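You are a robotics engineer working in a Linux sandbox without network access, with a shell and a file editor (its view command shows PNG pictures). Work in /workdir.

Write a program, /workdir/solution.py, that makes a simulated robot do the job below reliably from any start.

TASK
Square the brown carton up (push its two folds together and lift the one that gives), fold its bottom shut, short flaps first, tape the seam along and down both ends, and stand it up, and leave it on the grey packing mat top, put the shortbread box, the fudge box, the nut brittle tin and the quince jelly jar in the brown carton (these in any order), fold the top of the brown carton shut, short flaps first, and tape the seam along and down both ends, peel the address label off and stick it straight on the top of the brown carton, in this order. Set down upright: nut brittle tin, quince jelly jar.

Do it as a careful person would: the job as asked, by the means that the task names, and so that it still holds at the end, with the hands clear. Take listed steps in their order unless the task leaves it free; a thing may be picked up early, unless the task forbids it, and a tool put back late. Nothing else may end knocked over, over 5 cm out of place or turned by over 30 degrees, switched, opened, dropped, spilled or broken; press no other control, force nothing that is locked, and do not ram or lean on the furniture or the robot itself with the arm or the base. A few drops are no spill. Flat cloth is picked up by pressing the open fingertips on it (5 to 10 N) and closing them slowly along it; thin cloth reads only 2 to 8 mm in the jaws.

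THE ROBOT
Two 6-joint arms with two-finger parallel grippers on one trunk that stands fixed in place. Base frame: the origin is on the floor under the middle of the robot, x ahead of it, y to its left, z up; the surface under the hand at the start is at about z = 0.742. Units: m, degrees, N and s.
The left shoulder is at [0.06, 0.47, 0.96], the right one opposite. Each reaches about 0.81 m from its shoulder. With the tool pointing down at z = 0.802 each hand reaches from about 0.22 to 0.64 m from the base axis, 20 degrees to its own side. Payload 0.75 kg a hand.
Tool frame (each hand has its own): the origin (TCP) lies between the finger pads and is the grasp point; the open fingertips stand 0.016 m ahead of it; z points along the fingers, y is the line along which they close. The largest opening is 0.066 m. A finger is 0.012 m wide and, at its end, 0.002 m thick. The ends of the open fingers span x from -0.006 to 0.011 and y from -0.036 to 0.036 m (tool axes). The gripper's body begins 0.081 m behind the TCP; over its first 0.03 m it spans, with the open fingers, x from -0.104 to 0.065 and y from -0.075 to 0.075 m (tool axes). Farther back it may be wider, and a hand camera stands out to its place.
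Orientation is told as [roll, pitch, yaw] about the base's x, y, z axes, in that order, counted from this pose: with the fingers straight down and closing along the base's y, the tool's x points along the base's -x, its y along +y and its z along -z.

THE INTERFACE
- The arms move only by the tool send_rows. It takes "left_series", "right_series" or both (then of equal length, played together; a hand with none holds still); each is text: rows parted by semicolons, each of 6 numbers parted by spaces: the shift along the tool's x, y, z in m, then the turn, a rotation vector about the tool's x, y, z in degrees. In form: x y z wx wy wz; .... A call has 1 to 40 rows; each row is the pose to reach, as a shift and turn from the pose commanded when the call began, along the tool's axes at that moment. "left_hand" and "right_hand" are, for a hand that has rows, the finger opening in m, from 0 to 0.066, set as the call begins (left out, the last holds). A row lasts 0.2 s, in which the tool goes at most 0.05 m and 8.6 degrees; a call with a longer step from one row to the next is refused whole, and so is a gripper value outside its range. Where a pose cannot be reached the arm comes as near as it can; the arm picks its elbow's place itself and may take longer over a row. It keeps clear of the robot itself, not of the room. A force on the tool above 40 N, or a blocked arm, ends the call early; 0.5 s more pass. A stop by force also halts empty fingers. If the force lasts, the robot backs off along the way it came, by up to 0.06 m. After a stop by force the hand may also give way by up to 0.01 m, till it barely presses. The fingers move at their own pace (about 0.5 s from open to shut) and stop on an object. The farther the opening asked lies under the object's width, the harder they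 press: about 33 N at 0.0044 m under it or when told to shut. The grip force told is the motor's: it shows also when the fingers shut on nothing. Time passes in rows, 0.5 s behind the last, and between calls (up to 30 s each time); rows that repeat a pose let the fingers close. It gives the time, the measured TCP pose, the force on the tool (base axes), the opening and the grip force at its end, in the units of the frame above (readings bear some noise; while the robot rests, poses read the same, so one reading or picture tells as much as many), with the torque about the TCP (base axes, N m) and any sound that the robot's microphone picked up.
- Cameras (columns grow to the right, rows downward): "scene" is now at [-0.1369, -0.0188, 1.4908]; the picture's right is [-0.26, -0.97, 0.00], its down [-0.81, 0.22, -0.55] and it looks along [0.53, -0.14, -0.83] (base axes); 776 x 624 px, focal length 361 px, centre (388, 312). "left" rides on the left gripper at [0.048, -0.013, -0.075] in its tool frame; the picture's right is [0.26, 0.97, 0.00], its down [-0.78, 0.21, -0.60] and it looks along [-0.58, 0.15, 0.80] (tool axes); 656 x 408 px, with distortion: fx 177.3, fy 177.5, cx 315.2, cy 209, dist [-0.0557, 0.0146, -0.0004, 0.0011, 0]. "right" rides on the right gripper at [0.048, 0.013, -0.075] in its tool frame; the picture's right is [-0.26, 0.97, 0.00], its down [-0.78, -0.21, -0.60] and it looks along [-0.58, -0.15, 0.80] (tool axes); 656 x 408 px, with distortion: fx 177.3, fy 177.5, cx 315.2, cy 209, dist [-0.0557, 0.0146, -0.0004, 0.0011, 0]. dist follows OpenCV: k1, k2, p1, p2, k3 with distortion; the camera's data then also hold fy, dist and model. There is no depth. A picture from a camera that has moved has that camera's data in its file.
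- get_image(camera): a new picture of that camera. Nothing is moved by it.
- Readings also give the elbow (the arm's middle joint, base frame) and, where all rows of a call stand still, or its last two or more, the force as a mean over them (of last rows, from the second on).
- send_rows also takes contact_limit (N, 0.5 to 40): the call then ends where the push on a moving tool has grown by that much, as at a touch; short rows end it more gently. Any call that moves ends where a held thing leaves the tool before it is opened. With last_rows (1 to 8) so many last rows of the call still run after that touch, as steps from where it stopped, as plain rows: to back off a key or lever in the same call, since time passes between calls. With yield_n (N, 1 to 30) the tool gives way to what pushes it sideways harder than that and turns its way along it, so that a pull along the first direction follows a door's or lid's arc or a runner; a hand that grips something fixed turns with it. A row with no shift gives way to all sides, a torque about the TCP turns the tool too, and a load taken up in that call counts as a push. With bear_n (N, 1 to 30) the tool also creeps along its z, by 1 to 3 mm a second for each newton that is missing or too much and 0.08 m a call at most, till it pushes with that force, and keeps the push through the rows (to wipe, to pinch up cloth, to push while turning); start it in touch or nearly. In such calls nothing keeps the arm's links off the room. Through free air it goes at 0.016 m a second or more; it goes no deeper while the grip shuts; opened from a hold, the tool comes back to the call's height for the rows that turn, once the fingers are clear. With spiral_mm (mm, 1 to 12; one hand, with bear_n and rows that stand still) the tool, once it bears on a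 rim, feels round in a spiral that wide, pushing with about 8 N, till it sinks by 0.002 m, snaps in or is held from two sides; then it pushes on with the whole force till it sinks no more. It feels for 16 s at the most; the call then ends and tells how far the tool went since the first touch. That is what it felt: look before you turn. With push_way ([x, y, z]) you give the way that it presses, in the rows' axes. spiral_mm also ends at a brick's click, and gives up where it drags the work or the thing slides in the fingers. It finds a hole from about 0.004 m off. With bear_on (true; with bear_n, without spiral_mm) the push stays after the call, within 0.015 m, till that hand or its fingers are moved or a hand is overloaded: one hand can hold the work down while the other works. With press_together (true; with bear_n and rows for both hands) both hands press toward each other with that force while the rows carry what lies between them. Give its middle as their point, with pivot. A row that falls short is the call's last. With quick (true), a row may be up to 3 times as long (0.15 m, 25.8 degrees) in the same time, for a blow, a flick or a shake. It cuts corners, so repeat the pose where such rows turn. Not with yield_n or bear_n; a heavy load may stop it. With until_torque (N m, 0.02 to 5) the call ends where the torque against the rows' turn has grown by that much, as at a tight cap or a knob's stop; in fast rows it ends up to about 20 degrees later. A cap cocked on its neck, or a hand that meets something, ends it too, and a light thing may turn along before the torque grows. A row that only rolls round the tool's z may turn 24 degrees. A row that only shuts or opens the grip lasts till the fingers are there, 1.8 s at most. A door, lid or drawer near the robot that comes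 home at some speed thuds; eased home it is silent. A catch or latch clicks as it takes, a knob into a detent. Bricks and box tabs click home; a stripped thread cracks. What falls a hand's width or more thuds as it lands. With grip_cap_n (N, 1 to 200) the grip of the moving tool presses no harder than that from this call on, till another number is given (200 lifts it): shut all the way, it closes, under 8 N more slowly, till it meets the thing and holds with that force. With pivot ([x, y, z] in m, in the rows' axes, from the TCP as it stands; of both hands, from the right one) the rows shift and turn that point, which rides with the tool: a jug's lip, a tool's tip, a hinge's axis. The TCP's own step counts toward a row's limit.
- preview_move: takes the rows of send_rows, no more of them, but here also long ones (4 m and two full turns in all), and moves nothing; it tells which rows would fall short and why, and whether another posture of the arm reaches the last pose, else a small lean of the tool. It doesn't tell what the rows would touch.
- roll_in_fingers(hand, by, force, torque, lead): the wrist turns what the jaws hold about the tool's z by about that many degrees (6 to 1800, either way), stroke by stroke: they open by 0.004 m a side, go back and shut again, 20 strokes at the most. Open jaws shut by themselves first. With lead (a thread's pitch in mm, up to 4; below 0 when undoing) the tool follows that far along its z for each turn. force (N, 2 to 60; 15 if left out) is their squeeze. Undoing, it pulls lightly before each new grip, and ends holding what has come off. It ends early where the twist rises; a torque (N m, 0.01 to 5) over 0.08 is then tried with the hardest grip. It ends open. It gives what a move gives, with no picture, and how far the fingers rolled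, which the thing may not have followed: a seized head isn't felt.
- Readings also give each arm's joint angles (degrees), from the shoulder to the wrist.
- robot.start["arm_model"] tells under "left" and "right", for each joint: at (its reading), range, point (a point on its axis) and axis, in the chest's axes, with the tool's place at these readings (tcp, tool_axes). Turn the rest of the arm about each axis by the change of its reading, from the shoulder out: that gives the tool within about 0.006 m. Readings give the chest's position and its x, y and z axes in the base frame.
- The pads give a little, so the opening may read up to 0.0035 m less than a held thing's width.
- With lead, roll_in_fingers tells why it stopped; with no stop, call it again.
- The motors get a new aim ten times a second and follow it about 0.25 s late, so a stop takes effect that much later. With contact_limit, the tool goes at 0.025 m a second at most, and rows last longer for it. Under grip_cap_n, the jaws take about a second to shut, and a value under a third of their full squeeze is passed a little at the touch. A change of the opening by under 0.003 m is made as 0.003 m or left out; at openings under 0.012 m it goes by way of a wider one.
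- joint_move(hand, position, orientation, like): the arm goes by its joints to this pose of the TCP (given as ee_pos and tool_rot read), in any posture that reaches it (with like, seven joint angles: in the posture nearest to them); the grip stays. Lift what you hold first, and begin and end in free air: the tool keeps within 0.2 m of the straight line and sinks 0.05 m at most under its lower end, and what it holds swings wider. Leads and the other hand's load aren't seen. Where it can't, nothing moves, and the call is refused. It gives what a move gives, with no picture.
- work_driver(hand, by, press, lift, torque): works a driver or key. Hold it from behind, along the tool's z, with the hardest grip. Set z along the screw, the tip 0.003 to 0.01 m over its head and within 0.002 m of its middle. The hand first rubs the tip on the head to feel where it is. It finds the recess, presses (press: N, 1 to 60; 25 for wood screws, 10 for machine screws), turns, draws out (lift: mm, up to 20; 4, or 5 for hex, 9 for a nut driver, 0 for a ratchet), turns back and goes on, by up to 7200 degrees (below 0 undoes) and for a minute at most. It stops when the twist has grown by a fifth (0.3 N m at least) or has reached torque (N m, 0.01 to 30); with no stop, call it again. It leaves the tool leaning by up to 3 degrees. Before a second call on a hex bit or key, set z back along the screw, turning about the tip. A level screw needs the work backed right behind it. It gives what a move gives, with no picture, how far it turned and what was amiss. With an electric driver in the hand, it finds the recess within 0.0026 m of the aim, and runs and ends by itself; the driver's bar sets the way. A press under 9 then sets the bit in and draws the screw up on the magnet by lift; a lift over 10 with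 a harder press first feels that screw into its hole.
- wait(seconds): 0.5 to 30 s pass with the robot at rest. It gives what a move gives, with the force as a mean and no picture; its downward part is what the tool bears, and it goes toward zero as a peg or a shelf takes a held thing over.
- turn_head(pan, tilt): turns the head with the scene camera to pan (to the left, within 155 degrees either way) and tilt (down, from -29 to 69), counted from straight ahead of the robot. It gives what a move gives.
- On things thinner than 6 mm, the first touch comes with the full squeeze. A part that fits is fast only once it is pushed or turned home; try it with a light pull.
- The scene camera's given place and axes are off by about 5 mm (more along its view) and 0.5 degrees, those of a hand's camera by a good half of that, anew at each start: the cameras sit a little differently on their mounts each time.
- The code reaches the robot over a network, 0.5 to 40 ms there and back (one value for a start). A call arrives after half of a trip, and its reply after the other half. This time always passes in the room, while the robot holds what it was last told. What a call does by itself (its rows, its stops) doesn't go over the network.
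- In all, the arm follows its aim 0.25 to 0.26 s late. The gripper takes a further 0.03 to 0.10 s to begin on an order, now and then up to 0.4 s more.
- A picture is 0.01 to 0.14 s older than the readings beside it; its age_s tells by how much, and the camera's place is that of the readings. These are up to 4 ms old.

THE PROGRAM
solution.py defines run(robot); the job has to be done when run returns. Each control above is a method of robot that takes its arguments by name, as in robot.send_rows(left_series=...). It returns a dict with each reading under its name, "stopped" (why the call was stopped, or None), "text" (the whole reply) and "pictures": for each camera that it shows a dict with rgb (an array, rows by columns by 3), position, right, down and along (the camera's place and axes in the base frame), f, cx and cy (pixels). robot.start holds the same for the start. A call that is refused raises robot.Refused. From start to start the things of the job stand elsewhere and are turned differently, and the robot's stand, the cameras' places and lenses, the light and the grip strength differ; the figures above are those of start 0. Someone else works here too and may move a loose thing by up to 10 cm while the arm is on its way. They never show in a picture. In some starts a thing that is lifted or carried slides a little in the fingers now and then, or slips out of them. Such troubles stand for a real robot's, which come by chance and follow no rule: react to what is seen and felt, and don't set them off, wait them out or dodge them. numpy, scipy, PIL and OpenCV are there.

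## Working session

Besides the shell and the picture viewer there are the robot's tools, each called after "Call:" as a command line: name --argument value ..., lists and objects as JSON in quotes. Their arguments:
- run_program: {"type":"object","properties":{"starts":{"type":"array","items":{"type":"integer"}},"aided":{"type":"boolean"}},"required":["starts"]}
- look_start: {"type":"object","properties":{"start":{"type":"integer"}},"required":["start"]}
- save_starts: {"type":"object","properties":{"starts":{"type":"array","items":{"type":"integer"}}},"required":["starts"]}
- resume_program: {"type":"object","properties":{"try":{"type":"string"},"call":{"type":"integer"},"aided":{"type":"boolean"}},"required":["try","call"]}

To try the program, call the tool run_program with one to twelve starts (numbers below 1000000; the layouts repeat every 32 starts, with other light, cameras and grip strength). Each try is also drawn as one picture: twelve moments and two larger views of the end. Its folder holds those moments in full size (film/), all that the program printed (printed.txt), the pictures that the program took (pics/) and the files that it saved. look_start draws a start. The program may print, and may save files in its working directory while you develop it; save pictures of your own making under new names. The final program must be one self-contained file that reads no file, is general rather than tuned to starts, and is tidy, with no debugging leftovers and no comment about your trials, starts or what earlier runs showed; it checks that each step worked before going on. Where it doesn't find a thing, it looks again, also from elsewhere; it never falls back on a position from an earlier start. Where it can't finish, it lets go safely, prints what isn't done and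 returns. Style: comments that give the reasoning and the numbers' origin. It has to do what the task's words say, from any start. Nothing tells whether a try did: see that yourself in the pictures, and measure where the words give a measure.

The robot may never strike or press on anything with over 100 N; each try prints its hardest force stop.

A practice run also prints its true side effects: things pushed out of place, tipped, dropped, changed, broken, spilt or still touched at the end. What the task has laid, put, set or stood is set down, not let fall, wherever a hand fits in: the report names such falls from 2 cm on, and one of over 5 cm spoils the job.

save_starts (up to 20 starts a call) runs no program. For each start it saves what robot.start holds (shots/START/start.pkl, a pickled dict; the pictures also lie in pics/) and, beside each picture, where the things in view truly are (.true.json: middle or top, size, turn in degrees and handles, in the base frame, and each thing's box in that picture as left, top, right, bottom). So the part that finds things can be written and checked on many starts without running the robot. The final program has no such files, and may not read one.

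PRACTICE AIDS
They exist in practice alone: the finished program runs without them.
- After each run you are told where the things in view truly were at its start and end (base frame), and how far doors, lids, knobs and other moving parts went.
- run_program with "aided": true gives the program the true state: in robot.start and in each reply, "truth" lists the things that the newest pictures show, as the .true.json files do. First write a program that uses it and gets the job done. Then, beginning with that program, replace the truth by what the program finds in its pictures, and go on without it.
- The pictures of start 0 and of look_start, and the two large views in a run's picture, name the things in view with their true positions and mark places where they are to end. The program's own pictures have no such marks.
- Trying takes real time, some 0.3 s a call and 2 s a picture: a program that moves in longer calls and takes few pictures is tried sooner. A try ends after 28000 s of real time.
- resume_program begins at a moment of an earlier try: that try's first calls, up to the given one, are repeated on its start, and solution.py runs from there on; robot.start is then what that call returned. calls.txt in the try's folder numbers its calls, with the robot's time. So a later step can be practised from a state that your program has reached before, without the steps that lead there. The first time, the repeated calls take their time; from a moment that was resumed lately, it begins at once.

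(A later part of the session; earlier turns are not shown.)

```bash
cd /workdir; ls runs | tail -15; for s in 72 66 83 65 71 91 87 93 78 79 82 88; do echo "== $s"; grep -E "UNPIN|GUN|hold|ledge" runs/084_start$s/log.txt | cut -c1-200 | head -24; done
```

```text
083_start88
083_start91
083_start93
084_start65
084_start66
084_start71
084_start72
084_start78
084_start79
084_start82
084_start83
084_start87
084_start88
084_start91
084_start93
== 72
l pin_the_ledge room 9 [-10, 48] [74 36 77 -52 41 -14] 
-0.1 -0.1 -0.4 -0.4 -0.6 -0.4 -0.1 0.1 -0.1 mat 0.74 ledge 0.0029
UNPIN roll 3/-2 4/5 3/8 4/17 3/19 4/25 3/28 end 39
GUN ready True [507 -561 769] 9.0 0 [418 -592 769]
hold True
GUN dropped False [597 -549 1214] 179.0 88 [603 -532 1308]
GUN ready False [678 -746 783] 77.0 8 [673 -841 785]
GUN home False [678 -746 783] 77.0 8 [673 -841 785]
== 66
l pin_the_ledge room 14 [0, 48] [68 26 94 -58 31 -10] 
-0.2 -0.5 0.0 -1.0 0.2 -0.1 0.5 2.2 -0.4 mat 0.74 ledge 0.0024
UNPIN yaw 3/3 3/9 3/14 3/19 2/24 2/27 2/31 end 40
== 83
l pin_the_ledge room 9 [0, 45] [76 38 72 -48 55 -7] 
-0.6 0.1 -0.3 -0.5 -0.0 -0.4 -0.3 -0.5 0.3 mat 0.7393 ledge 0.0033
UNPIN roll 4/-0 5/3 1/4 2/4 1/4 2/4 1/4 end 4
GUN ready True [460 -488 769] 21.0 0 [378 -537 769]
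hold True
GUN dropped False [665 -618 803] 144.0 103 [740 -677 800]
GUN ready False [686 -623 789] 142.0 90 [760 -680 772]
== 65
l pin_the_ledge room 9 [-10, 48] [75 37 75 -52 44 -12] 
-0.6 0.4 -0.8 0.2 -0.3 0.5 -0.3 -0.7 -1.0 mat 0.7376 ledge 0.0038
UNPIN plain 4/-1 4/3 4/7 4/11 4/16 4/21 4/26 end 36
== 71
l pin_the_ledge room 14 [0, 48] [67 27 93 -58 35 -7] 
0.9 0.1 0.3 0.1 -0.5 0.3 -0.9 -1.6 -0.5 mat 0.7399 ledge 0.0022
UNPIN roll 3/-0 4/6 3/8 4/12 3/16 4/21 3/25 end 35
GUN ready True [461 -509 769] 16.0 0 [376 -552 769]
hold True
GUN dropped True [430 -605 773] 76.0 4 [424 -699 778]
== 91
l pin_the_ledge room 14 [0, 48] [70 29 90 -57 37 -8] 
0.0 -0.9 -0.7 0.2 0.3 -0.6 -1.3 0.5 0.0 mat 0.7409 ledge 0.0029
UNPIN yaw 3/2 3/7 2/9 3/19 2/20 3/29 3/30 end 39
== 87
l pin_the_ledge room 8 [-10, 45] [72 20 102 -56 34 -7] 
1.2 0.7 -0.8 0.2 0.6 0.7 -0.7 0.4 -0.1 mat 0.739 ledge 0.0042
UNPIN roll 5/-2 6/5 2/7 3/7 2/7 3/7 2/7 end 7
GUN ready True [508 -431 769] 31.0 0 [437 -494 769]
hold True
GUN dropped False [600 -508 1219] 140.0 89 [602 -492 1313]
== 93
l pin_the_ledge room 7 [-28, 48] [70 38 73 -38 29 -39] 
-1.0 -0.5 -0.4 -0.7 0.5 0.1 0.2 -0.6 -0.5 mat 0.7401 ledge 0.0028
UNPIN plain 3/-0 2/0 0/0 0/0 0/0 0/0 0/0 end 0
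l pin_the_ledge room 7 [-10, 48] [75 37 75 -51 41 -16] 
0.1 -0.5 -0.2 0.5 0.0 -0.6 -0.1 0.0 -0.0 mat 0.7403 ledge 0.0027
UNPIN plain 3/-1 3/3 2/7 3/11 2/16 2/19 3/24 end 35
== 78
l pin_the_ledge room 9 [0, 48] [70 15 113 -68 36 10] 
1.6 1.1 0.3 0.6 -0.7 -1.1 0.0 0.4 0.1 mat 0.739 ledge 0.0023
UNPIN roll 3/-2 4/4 3/9 4/14 3/18 4/24 3/28 end 37
== 79
l pin_the_ledge room 4 [-20, 48] [73 40 70 -42 33 -33] 
-0.2 -0.2 -1.0 -0.7 0.2 -0.6 0.1 0.9 0.8 mat 0.7407 ledge 0.0032
UNPIN yaw 3/0 4/0 0/0 1/0 0/0 1/0 0/0 end -0
GUN ready True [465 -586 769] 3.0 0 [372 -608 769]
hold True
GUN dropped True [498 -721 781] 168.0 166 [586 -756 790]
GUN ready True [498 -721 781] 168.0 166 [586 -756 790]
GUN home True [498 -721 781] 168.0 166 [586 -756 790]
== 82
l pin_the_ledge room 8 [-10, 45] [61 34 78 -28 26 -53] 
0.5 0.5 -0.5 0.2 -0.2 -0.7 0.3 -0.7 -0.2 mat 0.7405 ledge 0.003
UNPIN roll 4/-0 5/5 1/6 1/6 1/6 1/6 1/6 end 6
GUN ready True [509 -539 769] 11.0 0 [420 -573 769]
hold True
GUN dropped False [275 -624 754] 86.0 108 [261 -681 679]
GUN ready False [275 -624 754] 86.0 108 [261 -681 679]
GUN home False [275 -624 754] 86.0 108 [261 -681 679]
== 88
l pin_the_ledge room 2 [-28, 52] [69 40 72 -38 22 -43] <- q2 at 5/6
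-0.7 -1.9 -0.0 0.3 -0.4 -0.2 0.4 0.2 0.3 mat 0.7438 ledge 0.0064
0.4 -0.1 0.5 0.1 -0.6 0.4 1.1 1.2 1.3 mat 0.7438 ledge 0.0062
-1.7 -2.3 -1.7 -0.2 -0.4 -0.3 -0.7 -0.3 -0.1 mat 0.7438 ledge 0.0043
UNPIN plain 9/-1 -3/-1 -3/-1 -2/-1 -2/-1 -2/-1 -2/-1 end -1
l pin_the_ledge room 1 [-28, 52] [73 43 66 -46 30 -31] <- q2 at 5/6
-1.5 -1.6 -0.4 -0.8 -0.5 0.2 0.2 0.2 0.5 mat 0.7436 ledge 0.0069
-0.3 -0.8 0.3 -0.3 0.2 0.7 1.2 0.8 0.9 mat 0.7436 ledge -0.0
-1.4 -2.2 -0.3 -0.9 0.9 0.0 0.3 0.4 6.5 mat 0.7436 ledge 0.0234
-5.0 -5.4 -2.1 -0.4 -0.4 -0.4 -0.8 2.3 18.1 mat 0.7436 ledge 0.0367
STUCK 226 square the carton up the left fingertip does not come to rest on the ledge
l pin_the_ledge room 2 [-28, 52] [71 41 70 -43 25 -37] <- q2 at 5/6
-0.9 -1.1 0.4 -1.3 0.8 -0.2 0.2 0.5 -0.1 mat 0.744 ledge 0.0065
-0.3 -0.6 0.2 -1.2 0.2 0.8 1.2 0.9 0.5 mat 0.744 ledge -0.0008
-1.4 -2.1 -0.8 0.4 -0.8 0.7 -0.2 -0.0 0.4 mat 0.744 ledge 0.0083
-0.5 -0.9 0.3 0.4 0.0 0.6 1.4 1.6 7.1 mat 0.744 ledge 0.0191
STUCK 304 square the carton up the left fingertip does not come to rest on the ledge
l pin_the_ledge room 2 [-28, 52] [71 41 69 -43 26 -35] <- q2 at 5/6
-1.0 -1.2 -0.2 -1.0 0.1 0.6 0.2 0.5 0.4 mat 0.7434 ledge 0.0071
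0.7 0.5 -0.4 -0.5 -1.1 0.5 1.2 0.9 0.6 mat 0.7434 ledge -0.0001
-1.6 -2.0 -1.2 0.0 0.0 0.3 0.4 0.6 0.8 mat 0.7434 ledge 0.0137
-1.4 -1.2 -1.0 -0.3 -0.1 -0.9 -0.6 0.8 5.6 mat 0.7434 ledge 0.0145
STUCK 382 square the carton up the left fingertip does not come to rest on the ledge
```

```bash
cd /workdir; sed -n 1,440p dev/steps.py
```

```text
# ---------------------------------------------------------------- looking

def see_carton(b, *others):
    """Find the carton, as it is believed to stand or as one of `others`. If need be search wider, then with the head turned.

    Of a true fit about a quarter of the edges show, of a false one an eighth.
    """
    guesses, fits = [b.carton] + [other for other in others if other is not b.carton], []
    wide = {"reach": 0.17, "turns": range(-90, 91, 7), "skews": range(-60, 61, 15)}
    for pan, search in ((None, {}), (None, wide), (-20, wide)):
        view = look(b, pan=pan)
        fits.append(find_carton(view, b.mat, guesses, **search))
        note('carton', b, view, guesses, *fits[-1])
        if fits[-1][1] > 0.19:
            break
    carton, shown = max(fits, key=lambda fit: fit[1])
    if shown < 0.13:
        raise Stuck("the carton is not to be made out")
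    b.carton = carton
    return carton


def see_things(b, *names):
    """Find these things on the table, if need be with the head turned. What stays hidden is taken to be where it was last seen."""
    missing = list(names)
    for pan in (None, 15, -25):
        view = look(b, pan=pan)
        view.hide(vertices(*b.carton.boards()), 0)
        for name in list(missing):
            taken = [thing for thing in b.things.values() if thing.name not in missing]
            thing, score = find_thing(view, b.mat, blank(name), taken, b.things.get(name))
            if name == "tape gun" and b.gun_home and score < 0.8:  # it may have fallen
                thing, score = max((thing, score), find_thing(view, b.mat, OverturnedGun(name), taken), key=lambda found: found[1])
            note('thing', b, view, thing, score)
            if score > 0.5:
                b.things[name] = thing
                missing.remove(name)
        if not missing:
            return


def whereabouts(b, name):
    if name not in b.things:
        see_things(b, name)
    if name not in b.things:
        raise Stuck("the %s is not to be seen" % name)
    return b.things[name]


def recheck(b, hand, thing, least):
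    """The thing as the hand close to it sees it: someone may have moved it meanwhile.

    It is there if the share `least` of its edges shows. Chance gives about 0.1, so a poorer match will
    do if it lies just where it was expected, or if the head keeps finding the thing there.
    """
    view = look(b, hand)
    found, shown = refine_thing(Edges(view), thing, 0.009)
    note('recheck', b, view, found, shown)
    if b.mishaps > 1 or np.linalg.norm(found.foot - thing.foot) < 0.005:
        least = min(least, 0.13)
    if shown < least:
        del b.things[thing.name]
        raise Stuck("the %s is not where it was" % thing.name)
    b.things[thing.name] = found
    return found


# ---------------------------------------------------------------- common moves

def raised(pose, by):
    return pose[0] + by * EZ, pose[1]


def backed(pose, by):
    return pose[0] - by * pose[1][:, 2], pose[1]


def park(b, *hands):
    for hand in hands:
        if np.linalg.norm(b.goal(hand)[0] - PARK[hand][0]) > 0.05:
            b.jump(hand, *PARK[hand], like=solve_joints(hand, *PARK[hand]))


def back_off(b, hand):
    """Back the way the fingers point, then up and toward the hand's own side."""
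    pose = b.pose(hand)
    b.take_over([hand])
    for by, step in ((0.01 * EZ, 0.015), (0.1 * EZ + 0.04 * unit(SHOULDER[hand] - pose[0]), 0.035)):
        p, R = backed(pose, 0.04)
        try:
            b.move(hand, (p + by + unit(SHOULDER[hand] - p) * max(0, 1.5 * overreach(hand, p + by, R)), R), step=step)
        except Stuck as trouble:
            print("While backing off: %s." % trouble)


def withdraw(b):
    """After a step that went wrong: set down what is held, let go, back off and park. The label stays in the hand."""
    b.take_over(HANDS)
    if isinstance(b.holding, Gun) and b.opening("right") > 0.015:
        lay_gun(b)
    carried, b.holding = b.holding, None
    for hand in HANDS[::-1]:
        if np.linalg.norm(b.goal(hand)[0] - PARK[hand][0]) > 0.05:
            if carried and grips(b, hand, carried):
                b.shift(hand, (TABLE + 0.025 - b.goal(hand)[0][2]) * EZ, step=0.01, contact_limit=12)
            if hand == "right" or not b.pinch:
                b.grip(hand, min(0.066, b.opening(hand) + 0.012))
            back_off(b, hand)
    park(b, *HANDS)


def grips(b, hand, thing):
    return abs(b.opening(hand) - thing.size[1] + 0.002) < 0.006 or FAKE


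def still_there(b):
    """The arms hide much of the carton, so it is only looked for where it was."""
    view = look(b)
    seen, shown = find_carton(view, b.mat, [b.carton])
    note('carton', b, view, [b.carton], seen, shown)
    return shown > 0.12 and seen.is_near(b.carton, 0.012, 6)


def take_positions(b, plans, expected):
    """Bring the hands to their routes' starts and see that the carton is still there. Gives the routes side by side.

    If this keeps failing although the look with the arms parked finds it there, that look is trusted.
    """
    for hand, plan in plans.items():
        b.begin(hand, plan)
    if b.mishaps < 3 and not still_there(b):
        raise Stuck("the carton is not where it was")
    b.expected = expected
    return [dict(zip(plans, poses)) for poses in zip(*[plan.route for plan in plans.values()])]


def finish(b):
    """Park, and see whether the carton is as expected or still as before."""
    before, b.carton = b.carton, b.expected
    park(b, *HANDS)
    b.expected = see_carton(b, before)


def turning(start, end, gap=0.0):
    """Poses of the carton from one rest to another, just clear of the mat in between."""
    poses = [end.but(centre=p, R=R) for p, R in between((start.centre, start.R), (end.centre, end.R), 9)]
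    return [pose.but(centre=pose.centre + (MAT + gap - pose.lowest()) * EZ) for pose in poses]


# ---------------------------------------------------------------- choosing the carton's place for a step

def supposing(b, carton):
    trial = copy(b)
    trial.carton = carton
    return trial


def gap_to(thing, cartons):
    points = np.vstack([thing.rim() + share * thing.size[2] * EZ for share in (0.1, 0.55, 1)])
    return min(carton(points).min() for carton in cartons)


def places(b, carton, x, y, yaws):
    """Places on the mat for the carton, the nearest to (x, y) and the first yaw first."""
    grid = [at for at in product(x + np.arange(-0.04, 0.07, 0.02), y + np.arange(-0.15, 0.07, 0.03), yaws)
            if at[0] > b.mat[0] - 0.065 and abs(at[1] - b.mat[1]) < 0.15]
    return [carton.moved(*at) for at in sorted(grid, key=lambda at: np.linalg.norm((at - vec(x, y, yaws[0])) * (1.3, 1, 0.003)))]


def best_place(b, options, *planners, enough=3):
    """The first of these places that leaves the steps room to spare, else the roomiest. Goods in the way are moved."""
    def room_at(place, things):
        # The carton may stay as close to a thing as it is now.
        for gap, poses in ((0.015, [place]), (0.004, turning(b.carton, place)[1::2])):
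            if any(gap_to(thing, poses) < min(gap, gap_to(thing, [b.carton]) - 0.002) for thing in things.values()):
                return -math.inf
        trial = supposing(b, place)
        trial.things = things
        try:
            return min(plan.room for planner in planners for plan in planner(trial).values())
        except NoWay:
            return -math.inf

    def roomiest(things):
        best = (-math.inf, None)
        for place in options:
            best = max(best, (room_at(place, things), place), key=lambda option: option[0])
            if best[0] > enough:
                break
        note('place', b, planners, options, best)
        return best

    room, place = roomiest(b.things)
    if room < min(0, enough):
        fixtures = {name: thing for name, thing in b.things.items() if name not in GOODS}
        most, wanted = roomiest(fixtures)

        def harmless(thing):
            return room_at(wanted, {**fixtures, thing.name: thing}) > min(most, enough) - 1

        for name in GOODS if most > room + 2 else ():
            if name in b.things and not harmless(b.things[name]):
                move_aside(b, b.things[name], harmless)
                room, place = roomiest(b.things)
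    if place is None:
        raise NoWay("there is no place from which to go on with the carton")
    return place


# ---------------------------------------------------------------- putting the carton up

def plan_drag(b, target):
    """The carton turns only while it slides, 6 degrees in about 30 mm, so it is shuffled to and fro on its way.

    Up to 12 degrees of the hand's turn are lost in the soft wrist and under the fingertips.
    """
    carton, angle = b.carton, wrap(target.yaw - b.carton.yaw)
    angle += np.clip(0.7 * angle, -12, 12)
    way = between((carton.centre, carton.R), (target.centre, rz(angle) @ carton.R), 1 + round(abs(angle) / 7))
    way[:-1] = [(p + 0.015 * (-1) ** leg * EX, R) for leg, (p, R) in enumerate(way[:-1])]

    def drag_the_carton(tilt, near, turned):
        spot = carton.centre + carton.R @ vec(0.01, 0.004, near)
        start = put(spot, aim(heading(spot - SHOULDER["right"]) + turned - angle / 2, tilt), fingertip())
        poses = [start] + [placed(frame, relative((carton.centre, carton.R), start)) for frame in way]
        return [raised(start, 0.12), raised(start, 0.012), start, *[pushing(pose, -9 * EZ) for pose in poses], raised(poses[-1], 0.01), raised(poses[-1], 0.1)]
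    return {"right": b.choose("right", drag_the_carton, product((15, 28, 40), (0, 0.04), (0, 20, -20)))}


def drag_flat(b, target):
    """Slide the flat carton under the open right hand's fingertips: they hold better on it than it does on the mat."""
    route = take_positions(b, plan_drag(b, target), target)
    b.move_both(route[1:2], {"right": 0.066})
    b.settle("right")
    b.move_both(route[2:-2], step=0.008, swing=2.5); show(b, 'dragged')
    b.move_both(route[-2:])
    finish(b)


def feel_mat(b, hand, point, R, tip):
    """The height at which this fingertip reads when it is on the mat beside `point`."""
    b.move(hand, put((*point[:2], MAT + 0.015), R, tip))
    b.move(hand, put((*point[:2], MAT), R, tip), step=0.005)
    if not b.press(hand, -EZ, 0.03):
        raise Stuck("the %s hand does not find the mat" % hand)
    return b.where(hand, tip)[2]


def ledge_of(carton):
    """A long flap is 4 mm longer than the short one that lies on it, which leaves a ledge."""
    return carton.corner(0) + carton.R @ vec(0.11, 0, HINGE[0] + FLAP)


def under_fold(carton, angle, turned, lowest, floor=MAT, out=0.0):
    """The right hand's lower finger under the right fold, with the short wall there raised by `angle`.

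    Card hardly slides on a steep finger, so the fold keeps its place near the tip until the wall lies against the finger.
    """
    along, near = carton.R[:, 0], carton.R[:, 2]
    swing, tilt = turned + min(angle, 60) / 3, np.interp(angle, (0, 40), (lowest, 75))
    slope = max(angle, math.degrees(math.atan2(cos(tilt), sin(tilt) * sin(swing))))
    overlap = np.interp(angle, (0, 35, 65), (0.013, 0.016, 0.025))
    point = carton.corner(1) + 0.03 * near + along * (SHORT * cos(angle) - overlap * cos(slope) + BOARD * sin(angle) + out)
    point[2] = floor + max(0.0015, SHORT * sin(angle) - overlap * sin(slope) + BOARD * max(0, -cos(angle)))
    R = edgewise(heading(-near) + swing, tilt, 1)
    return put(point, R, lower_tip(R, 0.06))


def opened(carton, skew=90.0):
    """The lying carton with its walls raised."""
    return carton.but(skew=skew, centre=carton.corner(0) + carton.R @ (LONG * EX + SHORT * flat(skew)) / 2)


def plan_lifting(b, carton):
    def lift_the_fold(lowest, turned):
        start = under_fold(carton, 0, turned, lowest, out=0.03)
        return [raised(start, 0.12), start] + [under_fold(carton, angle, turned, lowest) for angle in range(5, 136, 10)]

    plan = b.choose("right", lift_the_fold, product((58, 52, 45), (62, 55, 48)), enough=7)
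    # The fingertip starts on the table, which ends 0.19 before the mat's middle.
    p, R = plan.route[1]
    return plan._replace(room=min(plan.room, 500 * ((p + R @ lower_tip(R, 0.06))[0] - b.mat[0] + 0.185)))


def widest(b, carton, gap):
    """How far the walls can go over before they come within `gap` of a thing, or to their stop at 135 degrees."""
    return next((angle for angle in range(135, 114, -3)
                 if all(gap_to(thing, [opened(carton, angle)]) > gap for thing in b.things.values())), 114)


def plan_opening(b):
    carton, near = b.carton, b.carton.R[:, 2]

    def rising_flaps(points):
        return outside((points - ledge_of(carton)) @ near + 0.013, points[:, 2] - MAT - SHORT - 0.01)

    def pin_the_ledge(turned, tilt):
        R = edgewise(heading(-near) + turned, tilt, -1)
        return [put(ledge_of(carton) + near * out + z * EZ, R, lower_tip(R, 0))
                for out, z in ((0.05, 0.16), (0.045, 0.04), (0.02, -0.002), (-0.015, -0.002))]

    # Finding the ledge pushes the carton 14 mm away, and it may turn either way.
    pushed = [carton.moved(*(carton.centre - 0.014 * near + along * carton.R[:, 0])[:2], carton.yaw + turned) for along, turned in ((0.01, -6), (-0.002, 4))]
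    lifting = min((plan_lifting(b, pose) for pose in pushed), key=lambda plan: plan.room)
    return {"right": lifting._replace(room=min(lifting.room, *[(widest(b, pose, 0.005) - 124) / 2 for pose in pushed])),
            "left": b.choose("left", pin_the_ledge, product((0, -10, -20, -28), (48, 45, 52)), [rising_flaps], enough=7)}


PIN_FORCE = 12
def pin_lower_layer(b, plan):
    """The left fingertips come to press on the lower long flap: with 12 N, as it slips away under 10 and they bite into it from 14 on."""
    R = take_positions(b, {"left": plan}, opened(b.carton))[0]["left"][1]
    carton, tip = b.carton, lower_tip(R, 0)
    b.grip("left", 0.0)
    mat = feel_mat(b, "left", ledge_of(carton) + 0.02 * carton.R[:, 2], R, tip)
    # The fingertip glides in between the two layers' heights, so that the upper layer stops it over the ledge.
    height = 0.0075
    for _ in range(4):
        ledge, near = ledge_of(carton), carton.R[:, 2]
        b.move("left", put((*(ledge + 0.03 * near)[:2], mat + height), R, tip), step=0.01)
        b.glide("left", -0.042 * near)
        b.move("left", pushing(put((*(ledge - 0.015 * near)[:2], mat), R, tip), -PIN_FORCE * EZ, tip), step=0.005)
        level = b.where("left", tip)[2] - mat
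        log('mat', mat, 'ledge', level); show(b, 'pin')
        if FAKE or 0.001 < level < 0.006:
            return
        height += 0.002 if level < 0.001 else -0.002
        b.move("left", put((*(ledge - 0.012 * near)[:2], mat + 0.025), R, tip))
        b.shift("left", 0.04 * near)
        carton = see_carton(b)
    raise Stuck("the left fingertip does not come to rest on the ledge")


def raise_walls(b, least):
    """The right hand lifts the right fold and pushes it over toward the left one.

    The creases spring back by 45 degrees, so the walls go that far past square, and to `least` if they go at all.
    """
    carton = see_carton(b)
    plan = plan_lifting(b, carton)
    if widest(b, carton, 0.003) < least:
        raise NoWay("the walls have no room to go over")
    p, R = plan.route[1]
    b.begin("right", plan)
    b.grip("right", 0.06)
    floor = feel_mat(b, "right", p + R @ lower_tip(R, 0.06), R, lower_tip(R, 0.06))

    def lift(angles, step, out=0.0):
        b.move("right", *[under_fold(carton, angle, *plan.option[::-1], floor, out) for angle in angles], step=step)

    lift([0], 0.005, 0.03)
    lift([0], 0.005); show(b, 'under %.4f' % floor)
    lift([5, 10], 0.005); show(b, 'th10')
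    lift([20, 30, 40], 0.006); show(b, 'th40')
    b.expected = b.carton = opened(carton, max(40, carton.skew))
    if see_carton(b, carton).is_near(b.expected, 0.025, 10):
        carton = b.carton
        lift(range(50, 111, 10), 0.012); show(b, 'th110')
        for angle in range(114, widest(b, carton, 0.003) + 1, 3):
            lift([angle], 0.012)
            if np.linalg.norm(b.force("right")) > 24:  # short of the stop it takes 6 to 8 N, and friction shows as up to 15
                break
        b.wait(3); show(b, 'held %d of %d' % (angle, widest(b, carton, 0.003)))
        lift(range(110, 59, -10), 0.02); show(b, 'back')
        b.expected = b.carton = opened(carton, angle - 45)
    else:
        lift(range(30, -1, -10), 0.02); show(b, 'back')
        b.expected = opened(carton, 10)
    b.move("right", backed(b.goal("right"), 0.05), raised(backed(b.goal("right"), 0.05), 0.12))


def unpin(b):
    """A fingertip that has bitten into the card would take the carton along, so it is rocked off the flap under light pressure."""
    R = b.goal("left")[1]
    tip = lower_tip(R, 0)
    point, near = b.goal("left")[0] + R @ tip, b.carton.R[:, 2]
    b.move("left", *[pushing(put(point + 0.005 * k * near, R @ rz(15 * (-1) ** k), tip), -6 * EZ, tip) for k in range(7)])
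    b.move("left", put(point + 0.04 * near + 0.015 * EZ, R, tip))


def open_flat(b, least):
    """The left hand holds the lower layer down while the right one raises the walls."""
    pin = plan_opening(b)["left"]
    pin_lower_layer(b, pin)
    try:
        raise_walls(b, least)
    except NoWay as trouble:
        print("The carton has to lie elsewhere: %s." % trouble); log('ELSEWHERE', trouble)
        b.expected = b.carton
    unpin(b); show(b, 'unpinned')
    b.move("left", *pin.route[1::-1])
    finish(b)


def flap_grip(carton, i, swing, side, offset, bend=0.0):
    """Jaws on flap i, bent outward by `bend`; the fingers cross its edge `swing` off square."""
    hinge, way, normal = carton.flap(i, carton.flaps[i] - bend)
    edge = carton.wall(i)[1]
    return hinge + way * (FLAP - 0.02) + edge * offset, tool(edge * sin(swing) - way * cos(swing), normal, edge * side)


def plan_carry(b, target, flaps, hands=("right", "left")):
    """One hand pinches one of these flaps and brings the carton to `target`.

    It slides only on a shut end: open flaps would fold under it.
    """
    carton = b.carton
    lift = 0 if carton.upright and carton.flaps[4] > 45 else 0.008
    way = turning(carton, target, lift)

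    def carry_the_carton(i, swing, side, bend):
        # A flap springs back from 20 degrees outward, which spares the wrist; the carton's weight bends it by 5.
        offset = 0.3 * (carton.centre - carton.wall(i)[0]) @ carton.wall(i)[1] * 2
        start, end = (flap_grip(pose, i, swing, side, offset, angle) for pose, angle in ((carton, bend), (target, 0 if lift else bend)))
        astride, free = (flap_grip(pose, i, swing, side, offset)[0] for pose in (carton, target))
        return ([raised(backed((astride, start[1]), 0.06), 0.04), backed((astride, start[1]), 0.05), (astride, start[1]), start]
                + [flap_grip(pose, i, swing, side, offset, max(5, bend - 5 * k) if lift else bend) for k, pose in enumerate(way)]
                + [end, (free, end[1]), backed((free, end[1]), 0.07)])

    options = [(i, swing, side, bend) for swing, bend, side, i in product((0, 15, -15, 25, -25), (0, 20), (1, -1), flaps)
               if carton(outline(*flap_grip(carton, i, swing, side, 0, bend))).min() > 0.008]
    for hand in hands:
        try:
            return {hand: b.choose(hand, carry_the_carton, options, least=-3 if lift else 4)}
        except NoWay:
            if hand == hands[-1]:
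                raise


def carry(b, target, plans):
    (hand,) = plans
    route = take_positions(b, plans, target)
    b.move_both(route[1:3], {hand: 0.05}); show(b, 'astride')
    b.move_both(route[3:4] * 3, {hand: 0.0}, step=0.01); show(b, 'grip')
    if b.opening(hand) < 0.001 and not FAKE:
        raise Stuck("the %s hand missed the flap" % hand)
    b.move_both(route[4:-3], step=0.02, swing=4); show(b, 'over')
    b.move_both(route[-3:-2], step=0.005); show(b, 'down')
```

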